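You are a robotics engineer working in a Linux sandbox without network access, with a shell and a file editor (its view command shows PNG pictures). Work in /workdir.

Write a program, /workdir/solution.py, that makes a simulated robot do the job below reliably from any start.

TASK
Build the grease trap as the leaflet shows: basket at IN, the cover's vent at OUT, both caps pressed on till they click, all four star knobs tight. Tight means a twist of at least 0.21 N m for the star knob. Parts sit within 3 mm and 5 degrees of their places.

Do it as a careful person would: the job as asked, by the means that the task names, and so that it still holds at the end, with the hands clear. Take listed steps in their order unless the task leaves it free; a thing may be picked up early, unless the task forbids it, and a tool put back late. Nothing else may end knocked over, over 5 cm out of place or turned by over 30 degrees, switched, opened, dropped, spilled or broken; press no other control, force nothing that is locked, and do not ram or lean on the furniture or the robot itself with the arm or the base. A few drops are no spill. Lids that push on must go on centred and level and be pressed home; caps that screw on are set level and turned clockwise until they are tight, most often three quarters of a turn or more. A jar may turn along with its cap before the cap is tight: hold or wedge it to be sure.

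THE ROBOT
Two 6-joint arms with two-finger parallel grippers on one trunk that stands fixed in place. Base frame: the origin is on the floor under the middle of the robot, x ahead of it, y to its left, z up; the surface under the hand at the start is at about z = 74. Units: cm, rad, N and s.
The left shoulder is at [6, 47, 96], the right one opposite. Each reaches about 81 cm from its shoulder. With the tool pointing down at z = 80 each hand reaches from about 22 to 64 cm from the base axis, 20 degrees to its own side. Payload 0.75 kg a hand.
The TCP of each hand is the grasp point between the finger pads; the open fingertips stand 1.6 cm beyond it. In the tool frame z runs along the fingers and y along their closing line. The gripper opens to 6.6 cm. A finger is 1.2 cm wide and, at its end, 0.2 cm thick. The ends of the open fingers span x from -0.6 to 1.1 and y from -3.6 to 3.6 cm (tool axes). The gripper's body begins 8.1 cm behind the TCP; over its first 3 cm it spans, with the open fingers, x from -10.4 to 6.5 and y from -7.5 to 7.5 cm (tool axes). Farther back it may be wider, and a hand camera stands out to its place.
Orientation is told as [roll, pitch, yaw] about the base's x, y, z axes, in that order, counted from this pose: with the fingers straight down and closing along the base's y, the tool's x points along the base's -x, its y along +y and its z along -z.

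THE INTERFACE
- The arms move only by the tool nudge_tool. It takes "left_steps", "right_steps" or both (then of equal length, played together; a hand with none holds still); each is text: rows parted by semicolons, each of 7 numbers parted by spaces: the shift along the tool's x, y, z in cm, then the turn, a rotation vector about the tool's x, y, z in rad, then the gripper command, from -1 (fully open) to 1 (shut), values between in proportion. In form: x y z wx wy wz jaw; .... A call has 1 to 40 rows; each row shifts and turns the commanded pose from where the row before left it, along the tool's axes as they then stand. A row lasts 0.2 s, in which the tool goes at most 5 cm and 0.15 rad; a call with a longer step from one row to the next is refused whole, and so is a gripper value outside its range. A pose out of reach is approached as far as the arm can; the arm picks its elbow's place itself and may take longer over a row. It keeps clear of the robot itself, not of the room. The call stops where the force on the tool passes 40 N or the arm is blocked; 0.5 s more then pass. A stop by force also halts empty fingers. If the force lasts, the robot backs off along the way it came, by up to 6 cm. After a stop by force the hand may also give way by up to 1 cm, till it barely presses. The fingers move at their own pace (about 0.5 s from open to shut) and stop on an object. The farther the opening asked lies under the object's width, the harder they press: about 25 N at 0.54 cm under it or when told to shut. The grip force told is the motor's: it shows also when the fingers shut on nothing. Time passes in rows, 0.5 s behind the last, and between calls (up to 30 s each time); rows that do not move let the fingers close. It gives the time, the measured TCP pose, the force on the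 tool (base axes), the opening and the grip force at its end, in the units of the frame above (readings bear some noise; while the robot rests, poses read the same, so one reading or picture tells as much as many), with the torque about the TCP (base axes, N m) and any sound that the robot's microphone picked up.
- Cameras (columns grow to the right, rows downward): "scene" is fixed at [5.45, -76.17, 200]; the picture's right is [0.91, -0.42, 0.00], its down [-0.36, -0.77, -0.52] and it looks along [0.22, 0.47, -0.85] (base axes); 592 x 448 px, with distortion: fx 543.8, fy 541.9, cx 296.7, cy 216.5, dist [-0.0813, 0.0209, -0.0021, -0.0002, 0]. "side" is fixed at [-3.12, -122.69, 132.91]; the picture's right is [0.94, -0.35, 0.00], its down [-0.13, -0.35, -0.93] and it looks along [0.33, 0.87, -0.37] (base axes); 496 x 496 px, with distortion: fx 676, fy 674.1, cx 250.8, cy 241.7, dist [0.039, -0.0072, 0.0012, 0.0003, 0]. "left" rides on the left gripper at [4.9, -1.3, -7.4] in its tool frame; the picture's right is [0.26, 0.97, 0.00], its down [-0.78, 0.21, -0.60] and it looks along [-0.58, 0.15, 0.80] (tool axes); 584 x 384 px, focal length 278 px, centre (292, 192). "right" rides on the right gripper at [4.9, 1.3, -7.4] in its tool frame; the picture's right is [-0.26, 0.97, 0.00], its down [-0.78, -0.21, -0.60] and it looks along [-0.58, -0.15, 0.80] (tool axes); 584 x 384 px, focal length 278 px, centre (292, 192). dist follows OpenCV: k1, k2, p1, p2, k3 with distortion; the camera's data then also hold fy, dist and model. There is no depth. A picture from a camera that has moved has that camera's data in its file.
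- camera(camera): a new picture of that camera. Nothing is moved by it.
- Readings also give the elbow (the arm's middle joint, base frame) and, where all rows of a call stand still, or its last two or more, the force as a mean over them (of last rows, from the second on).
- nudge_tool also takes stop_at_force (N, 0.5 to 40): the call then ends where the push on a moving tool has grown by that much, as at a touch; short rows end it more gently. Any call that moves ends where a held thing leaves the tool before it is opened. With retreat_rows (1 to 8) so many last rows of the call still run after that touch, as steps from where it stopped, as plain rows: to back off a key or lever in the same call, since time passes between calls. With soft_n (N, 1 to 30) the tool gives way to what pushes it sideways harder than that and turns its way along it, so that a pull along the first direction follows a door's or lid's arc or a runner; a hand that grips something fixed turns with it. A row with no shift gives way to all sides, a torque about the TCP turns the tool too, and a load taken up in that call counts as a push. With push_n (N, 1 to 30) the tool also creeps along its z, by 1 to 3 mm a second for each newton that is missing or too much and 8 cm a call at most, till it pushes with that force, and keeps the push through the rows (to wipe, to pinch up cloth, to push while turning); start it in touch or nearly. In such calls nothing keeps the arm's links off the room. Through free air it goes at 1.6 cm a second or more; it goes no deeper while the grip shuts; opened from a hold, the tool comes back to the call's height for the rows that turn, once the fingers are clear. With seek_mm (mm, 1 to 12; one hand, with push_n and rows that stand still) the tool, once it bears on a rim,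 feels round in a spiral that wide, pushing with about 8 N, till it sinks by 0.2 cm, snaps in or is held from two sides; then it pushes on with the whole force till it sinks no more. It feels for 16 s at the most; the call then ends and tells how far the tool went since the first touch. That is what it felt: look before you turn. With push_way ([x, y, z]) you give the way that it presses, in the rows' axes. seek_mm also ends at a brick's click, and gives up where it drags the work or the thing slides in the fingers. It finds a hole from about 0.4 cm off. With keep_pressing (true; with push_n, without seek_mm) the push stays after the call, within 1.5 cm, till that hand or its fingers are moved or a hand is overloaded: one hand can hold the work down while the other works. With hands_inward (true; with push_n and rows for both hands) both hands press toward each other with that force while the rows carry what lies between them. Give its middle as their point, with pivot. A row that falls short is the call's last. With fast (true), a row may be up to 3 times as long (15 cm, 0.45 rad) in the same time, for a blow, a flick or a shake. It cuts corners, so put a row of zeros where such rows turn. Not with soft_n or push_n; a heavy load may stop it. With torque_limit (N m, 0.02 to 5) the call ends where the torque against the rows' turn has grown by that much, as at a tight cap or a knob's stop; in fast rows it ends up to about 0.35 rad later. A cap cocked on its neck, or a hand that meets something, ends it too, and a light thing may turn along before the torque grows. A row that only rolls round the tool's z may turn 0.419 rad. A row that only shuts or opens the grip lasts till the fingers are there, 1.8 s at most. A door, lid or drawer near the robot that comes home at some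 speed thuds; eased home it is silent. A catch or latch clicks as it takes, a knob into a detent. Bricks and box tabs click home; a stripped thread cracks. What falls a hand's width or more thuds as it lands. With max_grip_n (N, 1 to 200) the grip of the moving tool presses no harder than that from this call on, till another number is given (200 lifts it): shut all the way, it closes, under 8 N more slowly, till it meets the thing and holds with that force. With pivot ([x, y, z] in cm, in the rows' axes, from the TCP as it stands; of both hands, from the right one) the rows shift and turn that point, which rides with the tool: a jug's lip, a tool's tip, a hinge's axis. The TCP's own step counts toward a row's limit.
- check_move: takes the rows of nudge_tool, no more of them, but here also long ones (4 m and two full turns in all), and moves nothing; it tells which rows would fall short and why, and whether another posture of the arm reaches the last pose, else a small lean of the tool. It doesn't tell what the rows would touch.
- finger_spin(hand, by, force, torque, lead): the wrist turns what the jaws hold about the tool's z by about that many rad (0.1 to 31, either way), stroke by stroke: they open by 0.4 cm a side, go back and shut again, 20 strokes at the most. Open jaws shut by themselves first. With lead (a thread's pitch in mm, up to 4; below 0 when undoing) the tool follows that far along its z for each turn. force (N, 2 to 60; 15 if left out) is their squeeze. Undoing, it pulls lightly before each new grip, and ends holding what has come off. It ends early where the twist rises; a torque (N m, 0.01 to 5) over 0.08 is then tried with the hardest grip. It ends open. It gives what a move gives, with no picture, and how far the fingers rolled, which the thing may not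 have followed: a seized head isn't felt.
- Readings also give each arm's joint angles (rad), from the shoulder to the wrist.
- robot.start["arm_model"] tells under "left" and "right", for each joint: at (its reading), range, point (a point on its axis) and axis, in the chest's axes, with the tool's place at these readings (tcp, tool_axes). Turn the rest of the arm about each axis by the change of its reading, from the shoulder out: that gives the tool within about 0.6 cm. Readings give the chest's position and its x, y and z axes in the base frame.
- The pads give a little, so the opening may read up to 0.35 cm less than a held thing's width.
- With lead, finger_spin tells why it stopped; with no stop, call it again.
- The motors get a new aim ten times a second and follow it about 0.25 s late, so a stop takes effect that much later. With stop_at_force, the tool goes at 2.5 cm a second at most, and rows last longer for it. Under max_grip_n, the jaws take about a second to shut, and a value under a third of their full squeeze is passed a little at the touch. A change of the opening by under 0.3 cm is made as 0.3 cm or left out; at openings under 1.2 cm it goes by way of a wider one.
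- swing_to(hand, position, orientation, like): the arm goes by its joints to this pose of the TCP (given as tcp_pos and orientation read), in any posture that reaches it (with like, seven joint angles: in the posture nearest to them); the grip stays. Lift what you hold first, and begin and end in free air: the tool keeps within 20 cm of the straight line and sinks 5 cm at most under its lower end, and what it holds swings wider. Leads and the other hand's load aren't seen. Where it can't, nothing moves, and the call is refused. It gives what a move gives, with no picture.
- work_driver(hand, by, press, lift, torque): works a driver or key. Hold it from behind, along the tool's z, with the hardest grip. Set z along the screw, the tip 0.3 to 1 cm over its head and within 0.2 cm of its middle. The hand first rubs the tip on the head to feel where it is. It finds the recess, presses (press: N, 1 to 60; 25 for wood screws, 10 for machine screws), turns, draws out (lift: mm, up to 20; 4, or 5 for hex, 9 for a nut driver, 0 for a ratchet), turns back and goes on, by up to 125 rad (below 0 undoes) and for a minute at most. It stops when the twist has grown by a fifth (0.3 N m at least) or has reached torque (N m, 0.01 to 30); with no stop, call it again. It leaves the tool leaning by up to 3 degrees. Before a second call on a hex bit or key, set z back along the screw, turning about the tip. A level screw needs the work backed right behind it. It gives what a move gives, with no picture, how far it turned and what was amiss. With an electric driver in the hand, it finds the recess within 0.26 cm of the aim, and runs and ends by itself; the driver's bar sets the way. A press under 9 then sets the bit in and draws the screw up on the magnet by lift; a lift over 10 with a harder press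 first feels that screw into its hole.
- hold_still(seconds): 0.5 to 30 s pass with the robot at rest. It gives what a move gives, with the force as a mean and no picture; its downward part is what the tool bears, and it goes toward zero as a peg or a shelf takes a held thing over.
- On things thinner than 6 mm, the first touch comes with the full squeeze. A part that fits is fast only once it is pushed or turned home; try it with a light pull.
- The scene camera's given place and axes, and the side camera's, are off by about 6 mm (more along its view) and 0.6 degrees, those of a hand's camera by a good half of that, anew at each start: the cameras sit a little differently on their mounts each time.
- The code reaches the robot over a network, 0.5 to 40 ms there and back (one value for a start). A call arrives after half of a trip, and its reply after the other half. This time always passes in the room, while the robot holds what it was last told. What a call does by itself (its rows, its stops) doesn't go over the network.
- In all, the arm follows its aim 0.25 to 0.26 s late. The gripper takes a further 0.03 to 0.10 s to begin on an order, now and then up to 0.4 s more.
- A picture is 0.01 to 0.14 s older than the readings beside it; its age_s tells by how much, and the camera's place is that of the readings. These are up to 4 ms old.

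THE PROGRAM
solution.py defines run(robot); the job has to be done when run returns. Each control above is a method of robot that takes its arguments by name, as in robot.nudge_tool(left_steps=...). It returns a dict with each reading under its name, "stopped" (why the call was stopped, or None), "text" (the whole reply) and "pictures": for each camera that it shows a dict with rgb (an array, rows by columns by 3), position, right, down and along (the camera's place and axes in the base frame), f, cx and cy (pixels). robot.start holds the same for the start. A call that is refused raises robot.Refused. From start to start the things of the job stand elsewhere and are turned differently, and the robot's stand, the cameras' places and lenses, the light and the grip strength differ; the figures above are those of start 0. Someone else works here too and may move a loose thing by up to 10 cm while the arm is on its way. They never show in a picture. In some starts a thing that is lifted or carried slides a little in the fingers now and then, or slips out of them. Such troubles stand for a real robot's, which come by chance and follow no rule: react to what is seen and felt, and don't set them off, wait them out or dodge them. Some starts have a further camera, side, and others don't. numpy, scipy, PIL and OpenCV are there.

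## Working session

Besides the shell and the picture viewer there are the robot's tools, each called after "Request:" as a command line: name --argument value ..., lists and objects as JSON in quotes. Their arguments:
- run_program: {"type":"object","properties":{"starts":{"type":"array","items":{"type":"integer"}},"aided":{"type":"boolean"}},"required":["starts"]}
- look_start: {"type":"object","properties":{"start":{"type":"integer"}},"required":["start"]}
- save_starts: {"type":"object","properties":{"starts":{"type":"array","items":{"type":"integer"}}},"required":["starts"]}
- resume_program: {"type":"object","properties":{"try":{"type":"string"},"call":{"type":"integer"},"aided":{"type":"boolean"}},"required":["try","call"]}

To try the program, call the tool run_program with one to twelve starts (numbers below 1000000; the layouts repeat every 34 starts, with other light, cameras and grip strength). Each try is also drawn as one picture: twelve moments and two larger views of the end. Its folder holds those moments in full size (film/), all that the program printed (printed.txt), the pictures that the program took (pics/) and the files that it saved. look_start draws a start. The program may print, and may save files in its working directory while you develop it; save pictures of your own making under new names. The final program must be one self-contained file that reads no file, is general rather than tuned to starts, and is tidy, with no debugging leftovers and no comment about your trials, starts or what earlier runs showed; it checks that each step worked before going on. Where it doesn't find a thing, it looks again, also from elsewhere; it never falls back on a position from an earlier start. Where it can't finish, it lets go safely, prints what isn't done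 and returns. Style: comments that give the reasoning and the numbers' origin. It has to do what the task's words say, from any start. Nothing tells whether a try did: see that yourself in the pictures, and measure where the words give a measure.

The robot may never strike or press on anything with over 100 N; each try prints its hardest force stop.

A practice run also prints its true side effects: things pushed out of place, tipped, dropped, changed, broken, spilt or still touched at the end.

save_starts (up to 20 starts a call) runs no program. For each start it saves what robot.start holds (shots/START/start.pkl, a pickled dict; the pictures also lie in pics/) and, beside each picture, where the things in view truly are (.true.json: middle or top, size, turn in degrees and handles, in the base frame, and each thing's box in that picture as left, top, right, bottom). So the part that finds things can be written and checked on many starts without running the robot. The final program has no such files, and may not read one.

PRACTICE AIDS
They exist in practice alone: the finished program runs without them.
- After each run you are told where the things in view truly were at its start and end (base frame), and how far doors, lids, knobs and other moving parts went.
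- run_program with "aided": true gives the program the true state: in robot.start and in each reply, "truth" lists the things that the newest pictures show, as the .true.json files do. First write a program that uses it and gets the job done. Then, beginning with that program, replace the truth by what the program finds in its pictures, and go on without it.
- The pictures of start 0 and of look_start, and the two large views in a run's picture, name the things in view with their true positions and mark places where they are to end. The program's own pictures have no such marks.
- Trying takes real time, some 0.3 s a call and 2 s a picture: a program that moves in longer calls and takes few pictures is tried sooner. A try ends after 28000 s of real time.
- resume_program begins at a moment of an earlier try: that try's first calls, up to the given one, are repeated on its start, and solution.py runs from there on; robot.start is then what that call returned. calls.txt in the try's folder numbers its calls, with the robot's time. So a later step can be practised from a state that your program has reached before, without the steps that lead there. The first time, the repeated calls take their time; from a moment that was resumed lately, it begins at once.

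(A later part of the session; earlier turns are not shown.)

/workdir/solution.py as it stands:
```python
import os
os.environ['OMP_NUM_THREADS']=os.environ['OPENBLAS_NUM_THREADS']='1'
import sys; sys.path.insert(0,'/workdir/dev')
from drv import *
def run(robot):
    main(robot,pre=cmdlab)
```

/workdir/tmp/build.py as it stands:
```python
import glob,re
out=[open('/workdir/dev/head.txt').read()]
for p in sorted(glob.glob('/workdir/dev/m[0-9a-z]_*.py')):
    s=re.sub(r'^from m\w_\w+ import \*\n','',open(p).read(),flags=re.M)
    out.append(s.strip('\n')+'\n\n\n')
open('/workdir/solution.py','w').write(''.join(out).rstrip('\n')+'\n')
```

View /workdir/runs/057_start260/film.png

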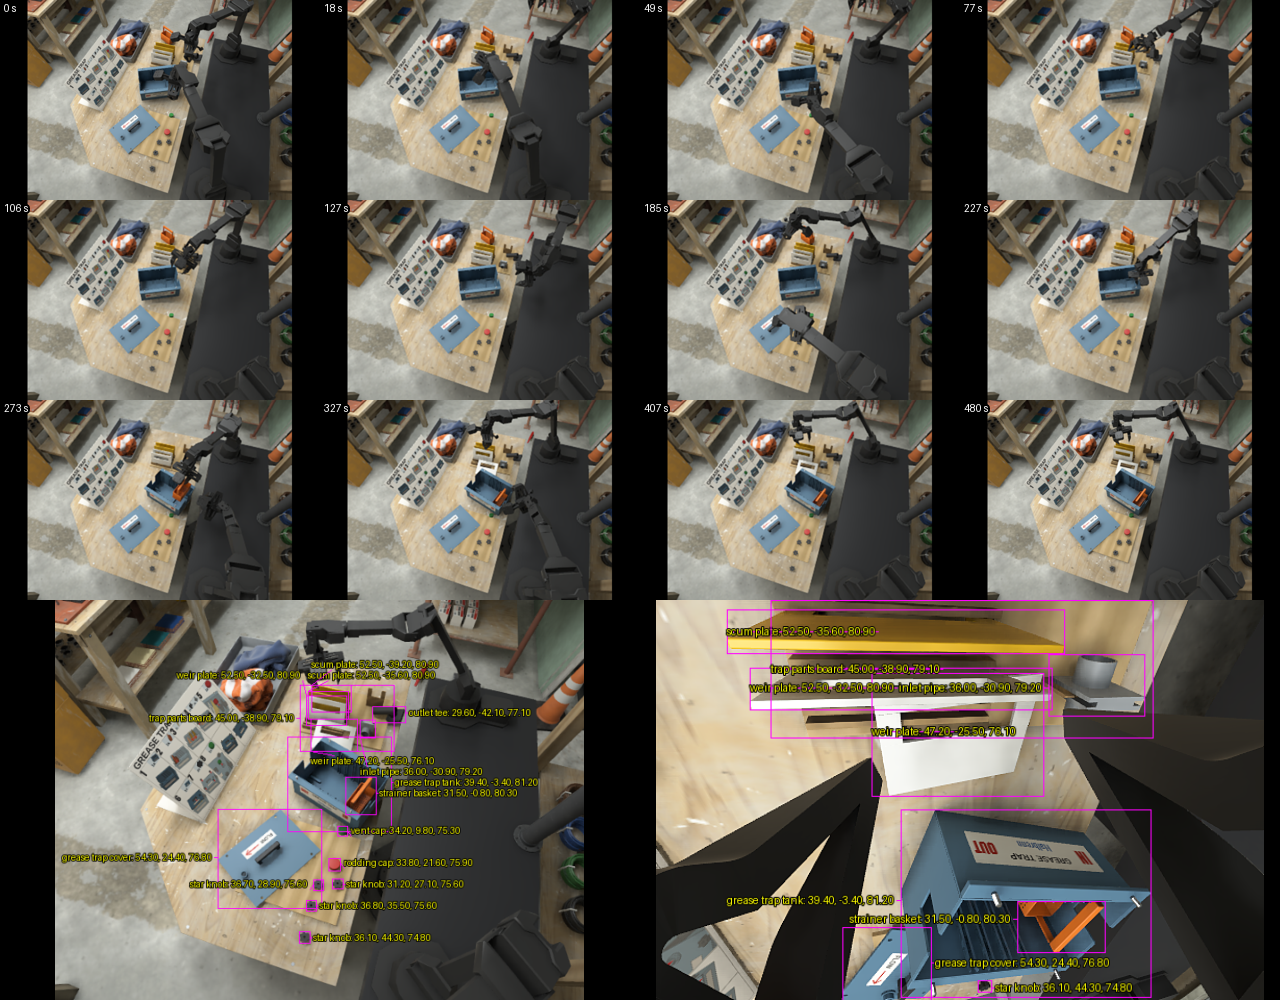

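```bash
cd /workdir; for f in $(grep -l "held thing left" runs/0[345]*/out.txt); do echo "## $f"; grep -B7 "STOP.*held thing left" $f | grep -E "take |took|held |STOP|insert " | cut -c1-110; done; grep "held thing left" runs/04[789]*/printed.txt | cut -c1-140; ls -d runs/0[345]*_start* | wc -l
```

```text
## runs/032_start0/out.txt
255    STOP nudge_tool stopped in row 5 (left hand): the held thing left the tool; the commanded pose is now t
514    STOP nudge_tool stopped in row 5 (right hand): the held thing left the tool; the commanded pose is now 
586    STOP nudge_tool stopped in row 5 (right hand): the held thing left the tool; the commanded pose is now 
628    STOP nudge_tool stopped in row 7 (right hand): the torque grew by the amount asked; the commanded pose 
634    STOP nudge_tool stopped in row 1 (right hand): the held thing left the tool; the commanded pose is now 
703   held 0.78 n92 hold [-0.91 -0.08  1.76] 17 2.71
708   held 0.75 n88 hold [-0.93 -0.11  1.8 ] 14 2.66
710   held 0.76 n88 hold [-0.93 -0.1   1.81] 13 2.66
712    STOP nudge_tool stopped in row 6 (left hand): the held thing left the tool; the commanded pose is now t
1051    STOP nudge_tool stopped in row 5 (left hand): the held thing left the tool; the commanded pose is now 
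1086    STOP nudge_tool stopped in row 3 (left hand): the held thing left the tool; the commanded pose is now 
1114    STOP nudge_tool stopped in row 4 (left hand): the held thing left the tool; the commanded pose is now 
## runs/032_start14/out.txt
772    STOP nudge_tool stopped in row 5 (right hand): the held thing left the tool; the commanded pose is now 
## runs/039_start120/out.txt
658    STOP nudge_tool stopped in row 12 (left hand): the held thing left the tool; the commanded pose is now 
## runs/039_start125/out.txt
295  take right outlet tee 382
301   took 1.01 lean 18 E[0.43 0.1  0.31] Y-147 T90
303    STOP nudge_tool stopped in row 6 (right hand): the held thing left the tool; the commanded pose is now 
## runs/039_start127/out.txt
412  take left cover 13
417   took 1.56 lean 0 E[ 0.54 -0.05 -0.17] Y-90 T0
418  insert left lean 1
419   held 0.50 n211 hold [0.21 0.01 3.41] 0 1.56
422    STOP nudge_tool stopped in row 5 (left hand): the held thing left the tool; the commanded pose is now t
## runs/041_start167/out.txt
316  take right outlet tee 397
324   took 1.01 lean 48 E[-0.91 -0.55 -0.06] Y-42 T90
326    STOP nudge_tool stopped in row 4 (right hand): the held thing left the tool; the commanded pose is now 
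## runs/046_start178/out.txt
744   held 0.87 n91 hold [-0.13 -0.05  1.99] 2 2.73
748   held 0.85 n91 hold [-0.13 -0.05  1.98] 2 2.73
751   held 0.85 n91 hold [-0.12 -0.03  1.97] 1 2.73
754    STOP nudge_tool stopped in row 5 (left hand): the held thing left the tool; the commanded pose is now t
## runs/046_start179/out.txt
820   held 0.80 n90 hold [-0.24 -0.01  2.03] 3 2.71
824   held 0.79 n90 hold [-0.23 -0.02  2.02] 3 2.71
826   held 0.80 n90 hold [-0.23 -0.02  2.01] 3 2.71
827    STOP nudge_tool stopped in row 27 (left hand): the held thing left the tool; the commanded pose is now 
## runs/046_start180/out.txt
394  take left cover 13
400   took 1.55 lean 0 E[-0.04  0.28  0.19] Y-90 T0
401  insert left lean 0
402   held 0.51 n217 hold [ 0.08 -0.03  3.54] -0 1.55
405    STOP nudge_tool stopped in row 6 (left hand): the held thing left the tool; the commanded pose is now t
## runs/057_start260/out.txt
112  take right weir plate 13
120   took 0.3 lean 7 E[-0.03 -0.01  0.57] Y-90 T0
121  insert right lean 7
122   held 0.78 n78 hold [ 1.39  0.01 11.99] -6 0.3
125    STOP nudge_tool stopped in row 6 (right hand): the held thing left the tool; the commanded pose is now 
runs/047_start225/printed.txt:outlet tee: the right arm was stopped: stopped in row 7 (right hand): the held thing left the tool; the comman
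156
```

```bash
cd /workdir; cat dev/m7_find.py; cat dev/m2_shape.py
```

```text
from m6_calib import *
# ======================================================================================
# Finding: a part's colour tells where it is, its outline how it lies, its edges the exact pose.
# ======================================================================================
LYING = TABLE + 0.4                             # loose things lie on the table, or 0.8 cm higher on a board


def rest_poses(shape, turns):
    """The ways in which a shape with this many like sides can lie on the plane z = 0."""
    grid = shape.middle + shape.half * np.random.default_rng(0).uniform(-1, 1, (20000, 3))
    weight = grid[shape.depth(grid) > 0].mean(0)
    planes = ConvexHull(shape.corners).equations
    heights = -(planes[:, :3] @ weight + planes[:, 3])
    downs, poses = [], []
    for k in np.argsort(heights):
        down = planes[k, :3]
        # It stays on a face if its centre of weight is over that face, or all but.
        if ((planes[:, :3] @ (weight + heights[k] * down) + planes[:, 3]).max() < 0.02
                and all(down @ rot(Z * n * 2 * np.pi / turns) @ d < 0.97 for d in downs for n in range(turns))):
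            downs.append(down)
            axis = unit(np.cross(down, -Z)) if abs(down[2]) < 0.9999 else X
            poses.append(frame(rot(axis * np.arccos(np.clip(-down[2], -1, 1))), -planes[k, 3] * Z))
    return poses


class Kind:
    """What a sort of thing looks like. It is the same after 1 / turns of a turn about its z."""

    def __init__(self, name, colour, turns, tumbles=True, painted=None):
        self.name, self.colour, self.turns, self.shape = name, colour, turns, SHAPES[name]
        self.rests = rest_poses(self.shape, turns) if tumbles else [np.eye(4)]
        self.bodies = [solid.corners for solid in self.shape.solids]
        self.painted = painted or self.bodies
        self.filled = False                     # whether other parts hide much of its colour
        # For keeping clear of other things: points 1.2 cm apart on its edges, and 2.5 cm apart in between.
        spans = [zip(corners.min(0), corners.max(0)) for corners in self.bodies]
        grids = np.vstack([list(product(*(np.linspace(a, b, int((b - a) / 2.5) + 2) for a, b in span)))
                           for span in spans])
        points = np.vstack([self.shape.points, grids[self.shape.depth(grids) > -0.01]])
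        self.balls = np.pad(points[np.unique(np.floor(points / 1.2), axis=0, return_index=True)[1]], ((0, 0), (0, 1)))


def rack_slot(k):
    return shift(RACK_SLOTS[k], 7.5, 0.8)


RACK_STAND = shift(-8.0, -9.0, 2.0)
PLATES = ("weir plate", "weir plate", "scum plate", "scum plate")       # as they come in the rack
SHAPES["full rack"] = joined([(SHAPES["rack"], np.eye(4)),
                              *((SHAPES[name], rack_slot(k)) for k, name in enumerate(PLATES))], 0.7)
KINDS = {kind.name: kind for kind in (
    Kind("tank", "blue", 1, False, [solid.corners for solid in (box(-13, 13, -8, 8, 0, RIM),
                                                                 box(-13, 13, -9.9, 9.9, RIM - 0.4, RIM))]),
    Kind("closed tank", "blue", 1, False), Kind("cover", "blue", 1, False),
    Kind("full rack", "yellow", 1, False, [solid.corners for solid in SHAPES["full rack"].solids[-6:]]),
    Kind("rack", "plywood", 1, False), Kind("board", "plywood", 2, False),
    Kind("basket", "orange", 2), Kind("weir plate", "pale", 2), Kind("scum plate", "yellow", 2),
    Kind("inlet pipe", "grey", 2), Kind("outlet tee", "dark", 1), Kind("star knob", "dark", 6),
    Kind("rodding cap", "red", 12), Kind("vent cap", "green", 12))}


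def in_work_area(points):
    """The hands reach no farther; the leaflet and the box of cloths with their like colours lie beyond."""
    return (points[..., 0] > 20) & (points[..., 0] < 77) & (np.abs(points[..., 1]) < 72)


def colours(view):
    """Masks by colour ratios, which neither shade nor exposure changes. The limits lie midway between the
    kit's colours; the greys are told from the table's wood as this picture shows it."""
    r, g, b = (np.log(cv2.GaussianBlur(view.rgb, (0, 0), 0.8) + 10) - view.cast).transpose(2, 0, 1)
    red, blue, warm, value = r - g, b - g, r - b, view.rgb.mean(2)
    masks = {"blue": binary_fill_holes(warm < -0.15),           # tank and cover bear white labels
             "green": (red < -0.2) & (blue < -0.2), "red": (red > 0.5) & (blue > -0.35 * red),
             "orange": (red > 0.33) & (blue < -0.3 * red) & (blue > -1.9 * red),
             "yellow": (red > 0) & (blue < -0.5) & (blue < -2.3 * red)}
    spots = view.on_plane(np.indices(value.shape)[::-1].transpose(1, 2, 0), TABLE)
    wood = view.free & in_work_area(spots) & (warm > 0.15) & (warm < 0.65) & (red > 0) & (value > 60)
    tone, light = (np.percentile(warm[wood], 40), np.percentile(value[wood], 60)) if wood.any() else (0.25, 180)
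    wood &= (warm > 0.62 * tone) & (value > 0.6 * light)
    wood = cv2.morphologyEx(wood.astype(np.uint8), cv2.MORPH_OPEN, np.ones((5, 5), np.uint8))
    table = np.zeros_like(wood)                 # the floor beyond it is grey as well
    if wood.any():
        cv2.fillConvexPoly(table, cv2.convexHull(cv2.findNonZero(wood)), 1)
        masks["plywood"] = (wood > 0) & (cv2.blur(blue, (5, 5)) < np.percentile(blue[wood > 0], 75) - 0.07)
    masks["table"] = table > 0
    plain = (warm > -0.2) & (red > -0.2) & (red < 0.3)
    masks["grey"] = plain & ((warm < 0.45 * tone) | (warm < 0.9 * tone) & (value < 0.58 * light))
    masks["dark"], masks["pale"] = masks["grey"] & (value < 0.8 * light), masks["grey"] & (value > 0.6 * light)
    return masks


class Outlines:
    """Where a picture has a kind's colour, and where it would if the thing lay there, on a floor this high."""

    def __init__(self, view, kind, others, floor=LYING):
        self.view, self.kind, self.floor = view, kind, floor
        if view.colours is None:
            view.colours = colours(view)
        bodies = [apply(T, solid.corners) for shape, T in others for solid in shape.solids]
        above = [body for body in bodies if body[:, 2].max() > floor + 0.7]
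        under = view.silhouette([body for body in bodies if abs(body[:, 2].max() - floor) < 0.7]) > 0
        self.known = view.free & (cv2.dilate(view.silhouette(above), np.ones((5, 5), np.uint8)) == 0)
        if floor > LYING:
            self.known &= under
        elif kind.colour in ("dark", "grey", "pale"):
            self.known &= under | view.colours["table"]
        elif kind.colour == "plywood":          # the other board looks the same
            self.known &= ~under
        self.mask = self.known & view.colours.get(kind.colour, False)
        if kind.filled:
            gaudy = self.known & np.any([view.colours[name] for name in ("blue", "orange", "yellow", "red")], 0)
            gaudy = cv2.morphologyEx(gaudy.astype(np.uint8), cv2.MORPH_OPEN, np.ones((3, 3), np.uint8))
            gaudy = cv2.morphologyEx(gaudy, cv2.MORPH_CLOSE, np.ones((21, 21), np.uint8))
            for contour in cv2.findContours(gaudy, cv2.RETR_EXTERNAL, cv2.CHAIN_APPROX_SIMPLE)[0]:
                cv2.fillConvexPoly(gaudy, cv2.convexHull(contour), 1)
            self.mask = self.known & (gaudy > 0)

    def match(self, T):
        """The share of the outline at T that can be seen, and how well this and the colour cover each other."""
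        outline = self.view.silhouette([apply(T, corners) for corners in self.kind.painted])
        rim = 2 * int(0.2 * np.sqrt(outline.sum())) + 1
        around = cv2.dilate(outline, np.ones((rim, rim), np.uint8)) > 0
        seen = self.known & (outline > 0)
        return seen.sum() / max(outline.sum(), 1), (seen & self.mask).sum() / max((seen | around & self.mask).sum(), 1)

    def guesses(self, near=None):
        """For each patch of colour, the poses at rest whose outlines match it best."""
        view, kind = self.view, self.kind
        corners = np.vstack(kind.painted)
        middle, radius = (corners.min(0) + corners.max(0)) / 2, norm(np.ptp(corners, axis=0)) / 2
        floor = TABLE if kind.name.endswith(("tank", "rack", "board")) else self.floor
        rests = [(n, turn(Z * yaw) @ rest) for n, rest in enumerate(kind.rests)
                 for yaw in np.arange(0, 2 * np.pi / (kind.turns if abs(rest[2, 2]) > 0.99 else 1) - 0.01, np.pi / 12)]
        patches = cv2.dilate(self.mask.astype(np.uint8), np.ones((31, 31) if kind.colour == "plywood" else (3, 3)))
        _, labels, stats, centres = cv2.connectedComponentsWithStats(patches)
        for k in 1 + np.argsort(-stats[1:, cv2.CC_STAT_AREA]):
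            spot = view.on_plane(centres[k], floor + apply(kind.rests[0], middle)[2])
            size = radius * view.f[0] / ((spot - view.pose[:3, 3]) @ view.pose[:3, 2])
            blob = self.mask & (labels == k)
            if (not in_work_area(spot) or not 0.25 * size ** 2 < blob.sum() < 9 * size ** 2 or size < 5
                    or near is not None and norm(spot[:2] - near[:2]) > radius + 2):
                continue
            # Patch and outlines are drawn at a scale that makes the thing 40 pixels across.
            scale = 20 / size
            warp = np.c_[scale * np.eye(2), 48 - scale * centres[k]]
            patch, known = (cv2.warpAffine(cv2.GaussianBlur(a.astype(np.float32), (0, 0), 0.4 / scale), warp, (97, 97))
                            for a in (blob, self.known))
            scored = []
            for n, rest in rests:
                height = floor + apply(rest, middle)[2]
                at = view.on_plane(centres[k], height) - rest[:3, :3] @ middle
                outline = np.zeros((61, 61), np.uint8)
                for body in kind.painted:
                    pixels = (view.project(body @ rest[:3, :3].T + at) - centres[k]) * scale + 30
                    cv2.fillConvexPoly(outline, cv2.convexHull(np.rint(16 * pixels).astype(np.int32)), 1, shift=4)
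                both, seen = (cv2.matchTemplate(a, outline.astype(np.float32), cv2.TM_CCORR) for a in (patch, known))
                overlaps = both / (seen + patch.sum() - both + 0.1 * (outline.sum() - seen))
                # A patch that is larger than the outline may be several things that touch.
                for _ in range(4 if blob.sum() > 1.15 * outline.sum() / scale ** 2 else 1):
                    _, overlap, _, best = cv2.minMaxLoc(overlaps)
                    cv2.circle(overlaps, best, 4, 0, -1)
                    at = view.on_plane(centres[k] + (np.array(best) - 18) / scale, height) - rest[:3, :3] @ middle
                    scored.append((overlap, n, frame(rest[:3, :3], at)))
            scored.sort(key=lambda entry: -entry[0])
            room = [10] if len(kind.rests) == 1 else [2] * len(kind.rests)
            for overlap, n, T in scored:
                if room[n] and overlap > max(0.3, 0.78 * scored[0][0]):
                    room[n] -= 1
                    yield T


def find(kind, views, others, near=None, hint=None, floor=LYING):
    """The best fit of a thing of this kind, none of the others, that the first view shows; or None.
    `near` limits the search to that place, and `hint` is a pose to try besides those at rest."""
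    view, best = views[0], None
    outlines = Outlines(view, kind, others, floor)
    cov = spread(0.3 + 0.05 * kind.shape.radius, 0.4, 7 if len(kind.rests) > 1 else 1, 7)
    if view.arm is None:
        cov = cov + spread(0.8, 0.5, 0.7, 0)
    elif not view.arm.calibrated:
        cov = cov + spread(2, 2, 4, 0)
    guesses = [*([] if hint is None else [hint]), *outlines.guesses(near)]
    if near is not None and kind.shape.radius < 3:          # a small part may lean on a board's edge
        guesses += [shift(0.2 * Z) @ turn(28 * DEG * rot(k * np.pi / 4 * Z) @ X, about=apply(T, kind.shape.middle)) @ T
                    for T in guesses[:4] for k in range(8)]
    for T in guesses:
        found = fit(kind.shape, T, cov, views, others, keep=2)
        if found and found.count > 25:
            seen, overlap = outlines.match(found.pose)
            # A small round part looks much the same from all sides; it is more likely to stand than to lie.
            found.merit = found.share * overlap ** 0.5 * min(seen / 0.6, 1) * (1 if tilt_of(found.pose) < 0.5 else 0.87)
            if found.share > 0.35 and seen > 0.35 and overlap > 0.35 and (best is None or found.merit > best.merit):
                best = found
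    return best
from m1_geom import *
# ======================================================================================
# Shapes: unions of convex solids, with the edges that a camera can see on them.
# ======================================================================================


class Solid:
    """The convex body between two outlines whose corners answer each other."""

    def __init__(self, a, b, drawn=True):
        a, b = self.ends = np.array(a, float), np.array(b, float)
        self.corners = np.vstack([a, b])
        planes = ConvexHull(self.corners).equations
        self.planes = planes[np.unique(planes.round(5) + 0.0, axis=0, return_index=True)[1]]
        self.lines = [*zip(a, b), *zip(a, np.roll(a, -1, 0)), *zip(b, np.roll(b, -1, 0))] if drawn else []
        self.rings, self.barrel = [], None

    def at(self, T):
        """A copy at another pose, which has to leave the axes of its rings as they are."""
        solid = Solid(*apply(T, self.ends))
        solid.lines = [apply(T, line) for line in self.lines]
        solid.rings = [(apply(T, middle), *rest) for middle, *rest in self.rings]
        solid.barrel = self.barrel and (*apply(T, self.barrel[:2]), self.barrel[2])
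        return solid


def prism(outline, axis, lo, hi, drawn=True):
    """An outline drawn out along x, y or z (0, 1, 2) and told in the other axes: (y, z), (z, x) or (x, y)."""
    order = np.argsort([(axis + 1) % 3, (axis + 2) % 3, axis])
    return Solid(*(np.c_[outline, np.full(len(outline), h)][:, order] for h in (lo, hi)), drawn)


def box(x0, x1, y0, y1, z0, z1, drawn=True):
    return prism([(x0, y0), (x1, y0), (x1, y1), (x0, y1)], 2, z0, z1, drawn)


def pipe(middle, axis, lo, hi, radius, bore=None):
    """A round solid. It shows its end circles and, as the view has it, two lines of outline."""
    angles = np.arange(12) * np.pi / 6
    solid = prism(middle + radius * np.c_[np.cos(angles), np.sin(angles)], axis, lo, hi, drawn=False)
    ends = [end.mean(0) for end in solid.ends]
    solid.rings = [(end, axis, r) for end in ends for r in (radius, bore) if r]
    solid.barrel = (*ends, radius)
    return solid


class Shape:
    """Solids, and flat marks on them (lines and rings), sampled every `pitch` cm along their edges."""

    def __init__(self, solids, pitch, lines=(), rings=()):
        self.solids, self.pitch, self.lines, self.rings = solids, pitch, lines, rings
        self.planes = np.vstack([s.planes for s in solids]).astype(np.float32)
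        self.first = np.cumsum([0] + [len(s.planes) for s in solids[:-1]])
        self.corners = np.vstack([s.corners for s in solids])
        self.middle = (self.corners.min(0) + self.corners.max(0)) / 2
        self.half = np.ptp(self.corners, axis=0) / 2
        self.radius = np.linalg.norm(self.corners - self.middle, axis=1).max()
        self.barrels = [s.barrel for s in solids if s.barrel]
        edges = [line for s in solids for line in s.lines]
        lines = edges + list(lines)
        counts = [max(1, round(norm(np.subtract(b, a)) / pitch)) for a, b in lines]
        points, tangents = [], []
        for (a, b), n in zip(lines, counts):
            along = np.subtract(b, a)
            points.append(a + np.outer((np.arange(n) + 0.5) / n, along))
            tangents.append(np.tile(unit(along), (n, 1)))
        for middle, axis, radius in [ring for s in solids for ring in s.rings] + list(rings):
            u, v = np.eye(3)[[(axis + 1) % 3, (axis + 2) % 3]]
            angles = np.linspace(0, 2 * np.pi, 32 if radius > 0.6 else 10, endpoint=False)[:, None]
            points.append(middle + radius * (np.cos(angles) * u + np.sin(angles) * v))
            tangents.append(np.cos(angles) * v - np.sin(angles) * u)
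        points, tangents = np.vstack(points), np.vstack(tangents)
        creases = self.find_creases(points, tangents, sum(counts[:len(edges)]))
        self.points, self.tangents = points[creases], tangents[creases]

    def find_creases(self, points, tangents, count):
        """Where solids join flush or overlap, their edges are none of the whole shape."""
        u = unit(np.cross(tangents, [0.31, 0.57, 0.76]))
        v = np.cross(tangents, u)
        inside = sum((self.depth(points + 0.02 * (np.cos(a) * u + np.sin(a) * v)) > 0).astype(int)
                     for a in np.arange(24) * np.pi / 12 + 0.05)
        keep = (inside != 12) & (inside < 23)
        keep[count:] = inside[count:] < 23
        return keep

    def heights(self, points):
        return points.astype(np.float32) @ self.planes[:, :3].T + self.planes[:, 3]

    def depth(self, points):
        """How deep points lie in the shape; outside, minus (at most) their distance from it."""
        return -np.concatenate([np.maximum.reduceat(self.heights(part), self.first, axis=1).min(1)
                                for part in np.array_split(points, len(points) // 2000 + 1)])

    def entry(self, eye, points, grow=0.0):
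        """For the rays from eye (0) through points (1): where each first meets the shape, else inf."""
        start = self.heights(eye[None]) - np.float32(grow)
        slope = (points - eye).astype(np.float32) @ self.planes[:, :3].T
        slope[slope == 0] = 1e-9
        at = -start / slope
        enter = np.maximum.reduceat(np.where(slope < 0, at, 0), self.first, axis=1)
        leave = np.minimum.reduceat(np.where(slope > 0, at, np.inf), self.first, axis=1)
        return np.where(enter < leave, enter, np.inf).min(1)

    def edges(self, eye):
        """All edge samples and their tangents for a camera at eye, hidden ones included."""
        points, tangents = [self.points], [self.tangents]
        for a, b, radius in self.barrels:
            along = unit(b - a)
            out = eye - a - along * ((eye - a) @ along)
            cos = min(radius / (norm(out) + 1e-9), 1.0)
            n = max(2, round(norm(b - a) / self.pitch + 0.01))
            for sign in (-1, 1):
                side = radius * (cos * unit(out) + sign * np.sqrt(1 - cos * cos) * np.cross(along, unit(out)))
                points.append(a + side + np.outer((np.arange(n) + 0.5) / n, b - a))
                tangents.append(np.tile(along, (n, 1)))
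        return np.vstack(points), np.vstack(tangents)


def joined(parts, pitch):
    """One shape out of several, each given as (shape, pose)."""
    return Shape([solid.at(T) for shape, T in parts for solid in shape.solids], pitch,
                 [apply(T, line) for shape, T in parts for line in shape.lines],
                 [(apply(T, middle), *rest) for shape, T in parts for middle, *rest in shape.rings])
```

```bash
cd /workdir; cp -r dev tmp/dev_bak11; python tmp/build.py; cp solution.py tmp/sol_v4.py; cat dev/m1_geom.py | sed -n 1,103p; cat tmp/ed.py; cat dev/head.txt
```

```text
import re
from copy import copy
from itertools import chain as concat, product
from types import SimpleNamespace

import cv2
import numpy as np
from scipy.linalg import block_diag
from scipy.ndimage import binary_fill_holes
from scipy.spatial import ConvexHull
from scipy.spatial.transform import Rotation


class Setback(Exception):
    """A step went wrong in a way that another try may mend."""


# A picture that shows nothing, or a choice among no candidates, comes up as one of the latter two.
MISHAPS = (Setback, ValueError, IndexError)


# ======================================================================================
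# Rigid motions. A pose is a 4 x 4 matrix; lengths are in cm.
# ======================================================================================
X, Y, Z = np.eye(3)
DEG = np.pi / 180


def rot(vector):
    return cv2.Rodrigues(np.asarray(vector, float))[0]


def rotvec(R):
    return Rotation.from_matrix(R[:3, :3]).as_rotvec()


def frame(R=np.eye(3), p=(0, 0, 0)):
    T = np.eye(4)
    T[:3, :3], T[:3, 3] = R, p
    return T


def shift(*p):
    return frame(p=np.ravel(p))


def turn(vector, about=(0, 0, 0)):
    R = rot(vector)
    return frame(R, about - R @ about)


def inv(T):
    return frame(T[:3, :3].T, -T[:3, :3].T @ T[:3, 3])


def apply(T, points):
    return np.asarray(points) @ T[:3, :3].T + T[:3, 3]


def unit(v):
    return v / (np.linalg.norm(v, axis=-1, keepdims=True) + 1e-12)


def norm(v):
    return float(np.linalg.norm(v))


def wrap(angle, period=2 * np.pi):
    return (angle + period / 2) % period - period / 2


def flat(x, y, z, yaw):
    """The pose of a thing that stands level."""
    return frame(rot(Z * yaw), (x, y, z))


def yaw_of(T):
    return np.arctan2(T[1, 0], T[0, 0])


def tilt_of(T):
    return np.arccos(np.clip(T[2, 2], -1, 1))


def moved(T, step):
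    """T shifted by step[:3] and turned by step[3:] about its own origin, in the outer axes."""
    return frame(rot(step[3:]) @ T[:3, :3], T[:3, 3] + step[:3])


def step_to(A, B):
    """The step with moved(A, step) == B."""
    return np.r_[B[:3, 3] - A[:3, 3], rotvec(B[:3, :3] @ A[:3, :3].T)]


def spread(xy, z, tilt, yaw):
    """Covariance of a pose from its standard deviations in cm and degrees."""
    return np.diag(np.array([xy, xy, z, tilt * DEG, tilt * DEG, yaw * DEG]) ** 2)


def in_axes(cov, R):
    """A pose covariance told along the columns of R, in the outer axes."""
    B = np.kron(np.eye(2), R[:3, :3])
    return B @ cov @ B.T
def sub(path,*pairs):
    p='/workdir/dev/'+path; s=open(p).read()
    for a,b in zip(pairs[::2],pairs[1::2]):
        assert s.count(a)==1,(path,s.count(a),a[:80])
        s=s.replace(a,b)
    open(p,'w').write(s)
def cut(path,a,b,new):
    """Replace from the start of a up to (not including) b; b=None: to the end."""
    p='/workdir/dev/'+path; s=open(p).read()
    assert s.count(a)==1,(path,s.count(a),a); i=s.index(a); j=len(s) if b is None else s.index(b,i+1)
    open(p,'w').write(s[:i]+new+s[j:])
"""Build the grease trap as its leaflet shows.

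The arms first calibrate themselves on the tank and find the kit by laying measured shapes on their cameras'
pictures. For each step of the leaflet the tank is drawn to where the arms reach it, one hand brings the part
while the other one's camera watches, and the result is checked by sight, sound or twist before going on.
"""
```

```bash
cd /workdir && ls && ls dev tmp | head -150 && wc -l dev/*.py solution.py && cmp solution.py tmp/sol_v4.py && echo same
```

```text
dev
pics
runs
shots
solution.py
start0
tmp
dev:
__pycache__
base.py
dbg.py
drv.py
head.txt
lab.py
m1_geom.py
m2_shape.py
m3_parts.py
m4_vision.py
m5_arm.py
m6_calib.py
m7_find.py
m8_world.py
m9_plan.py
ma_station.py
mb_handle.py
mc_insert.py
md_knob.py
me_main.py
offline.py
parfit.py
parts0.py
replay.py
rp.py
show.py

tmp:
T.pkl
a.png
a1.png
b.png
b1.png
b2.png
b3.png
build.py
c1.pkl
c2.pkl
cal.pkl
cal.py
col.pkl
crop.py
dev_bak0
dev_bak1
dev_bak10
dev_bak11
dev_bak2
dev_bak3
dev_bak4
dev_bak5
dev_bak6
dev_bak7
dev_bak8
dev_bak9
e1.py
e100.py
e101.py
e2.py
e3.py
e4.py
e90.py
e91.py
e92.py
e93.py
e94.py
ed.py
lg.py
m0.png
m1.png
m2.png
m2_like.py
m3.png
mk.py
mont.py
mt.py
o1.txt
o2.txt
ov.py
plot.py
pv.py
sm.py
sol_v2.py
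sol_v3.py
sol_v4.py
sol_v4_pre.py
stations.pkl
t1.py
t10.py
t100.py
t11.py
t12.py
t120.py
t121.py
t122.py
t123.py
t13.py
t14.py
t15.py
t16.py
t17.py
t2.py
t20.py
t21.py
t22.py
t23.py
t3.py
t30.py
t31.py
t32.py
t33.py
t34.py
t35.py
t36.py
t37.py
t38.py
t39.py
t4.py
t40.py
t41.py
t42.py
t43.py
t5.py
t50.py
t51.py
t52.py
t53.py
t54.py
t55.py
t56.py
t57.py
t58.py
t59.py
t6.py
t60.py
t61.py
t62.py
t63.py
t64.py
t65.py
t66.py
t67.py
t68.py
t69.py
t7.py
t70.py
t71.py
t72.py
t73.py
t74.py
    96 dev/base.py
    90 dev/dbg.py
   168 dev/drv.py
    20 dev/lab.py
   103 dev/m1_geom.py
   123 dev/m2_shape.py
   118 dev/m3_parts.py
   210 dev/m4_vision.py
   309 dev/m5_arm.py
   101 dev/m6_calib.py
   194 dev/m7_find.py
   356 dev/m8_world.py
   243 dev/m9_plan.py
   166 dev/ma_station.py
   124 dev/mb_handle.py
   349 dev/mc_insert.py
   138 dev/md_knob.py
   161 dev/me_main.py
    26 dev/offline.py
    42 dev/parfit.py
   159 dev/parts0.py
    16 dev/replay.py
    43 dev/rp.py
    24 dev/show.py
  2713 solution.py
  6092 total
same
```

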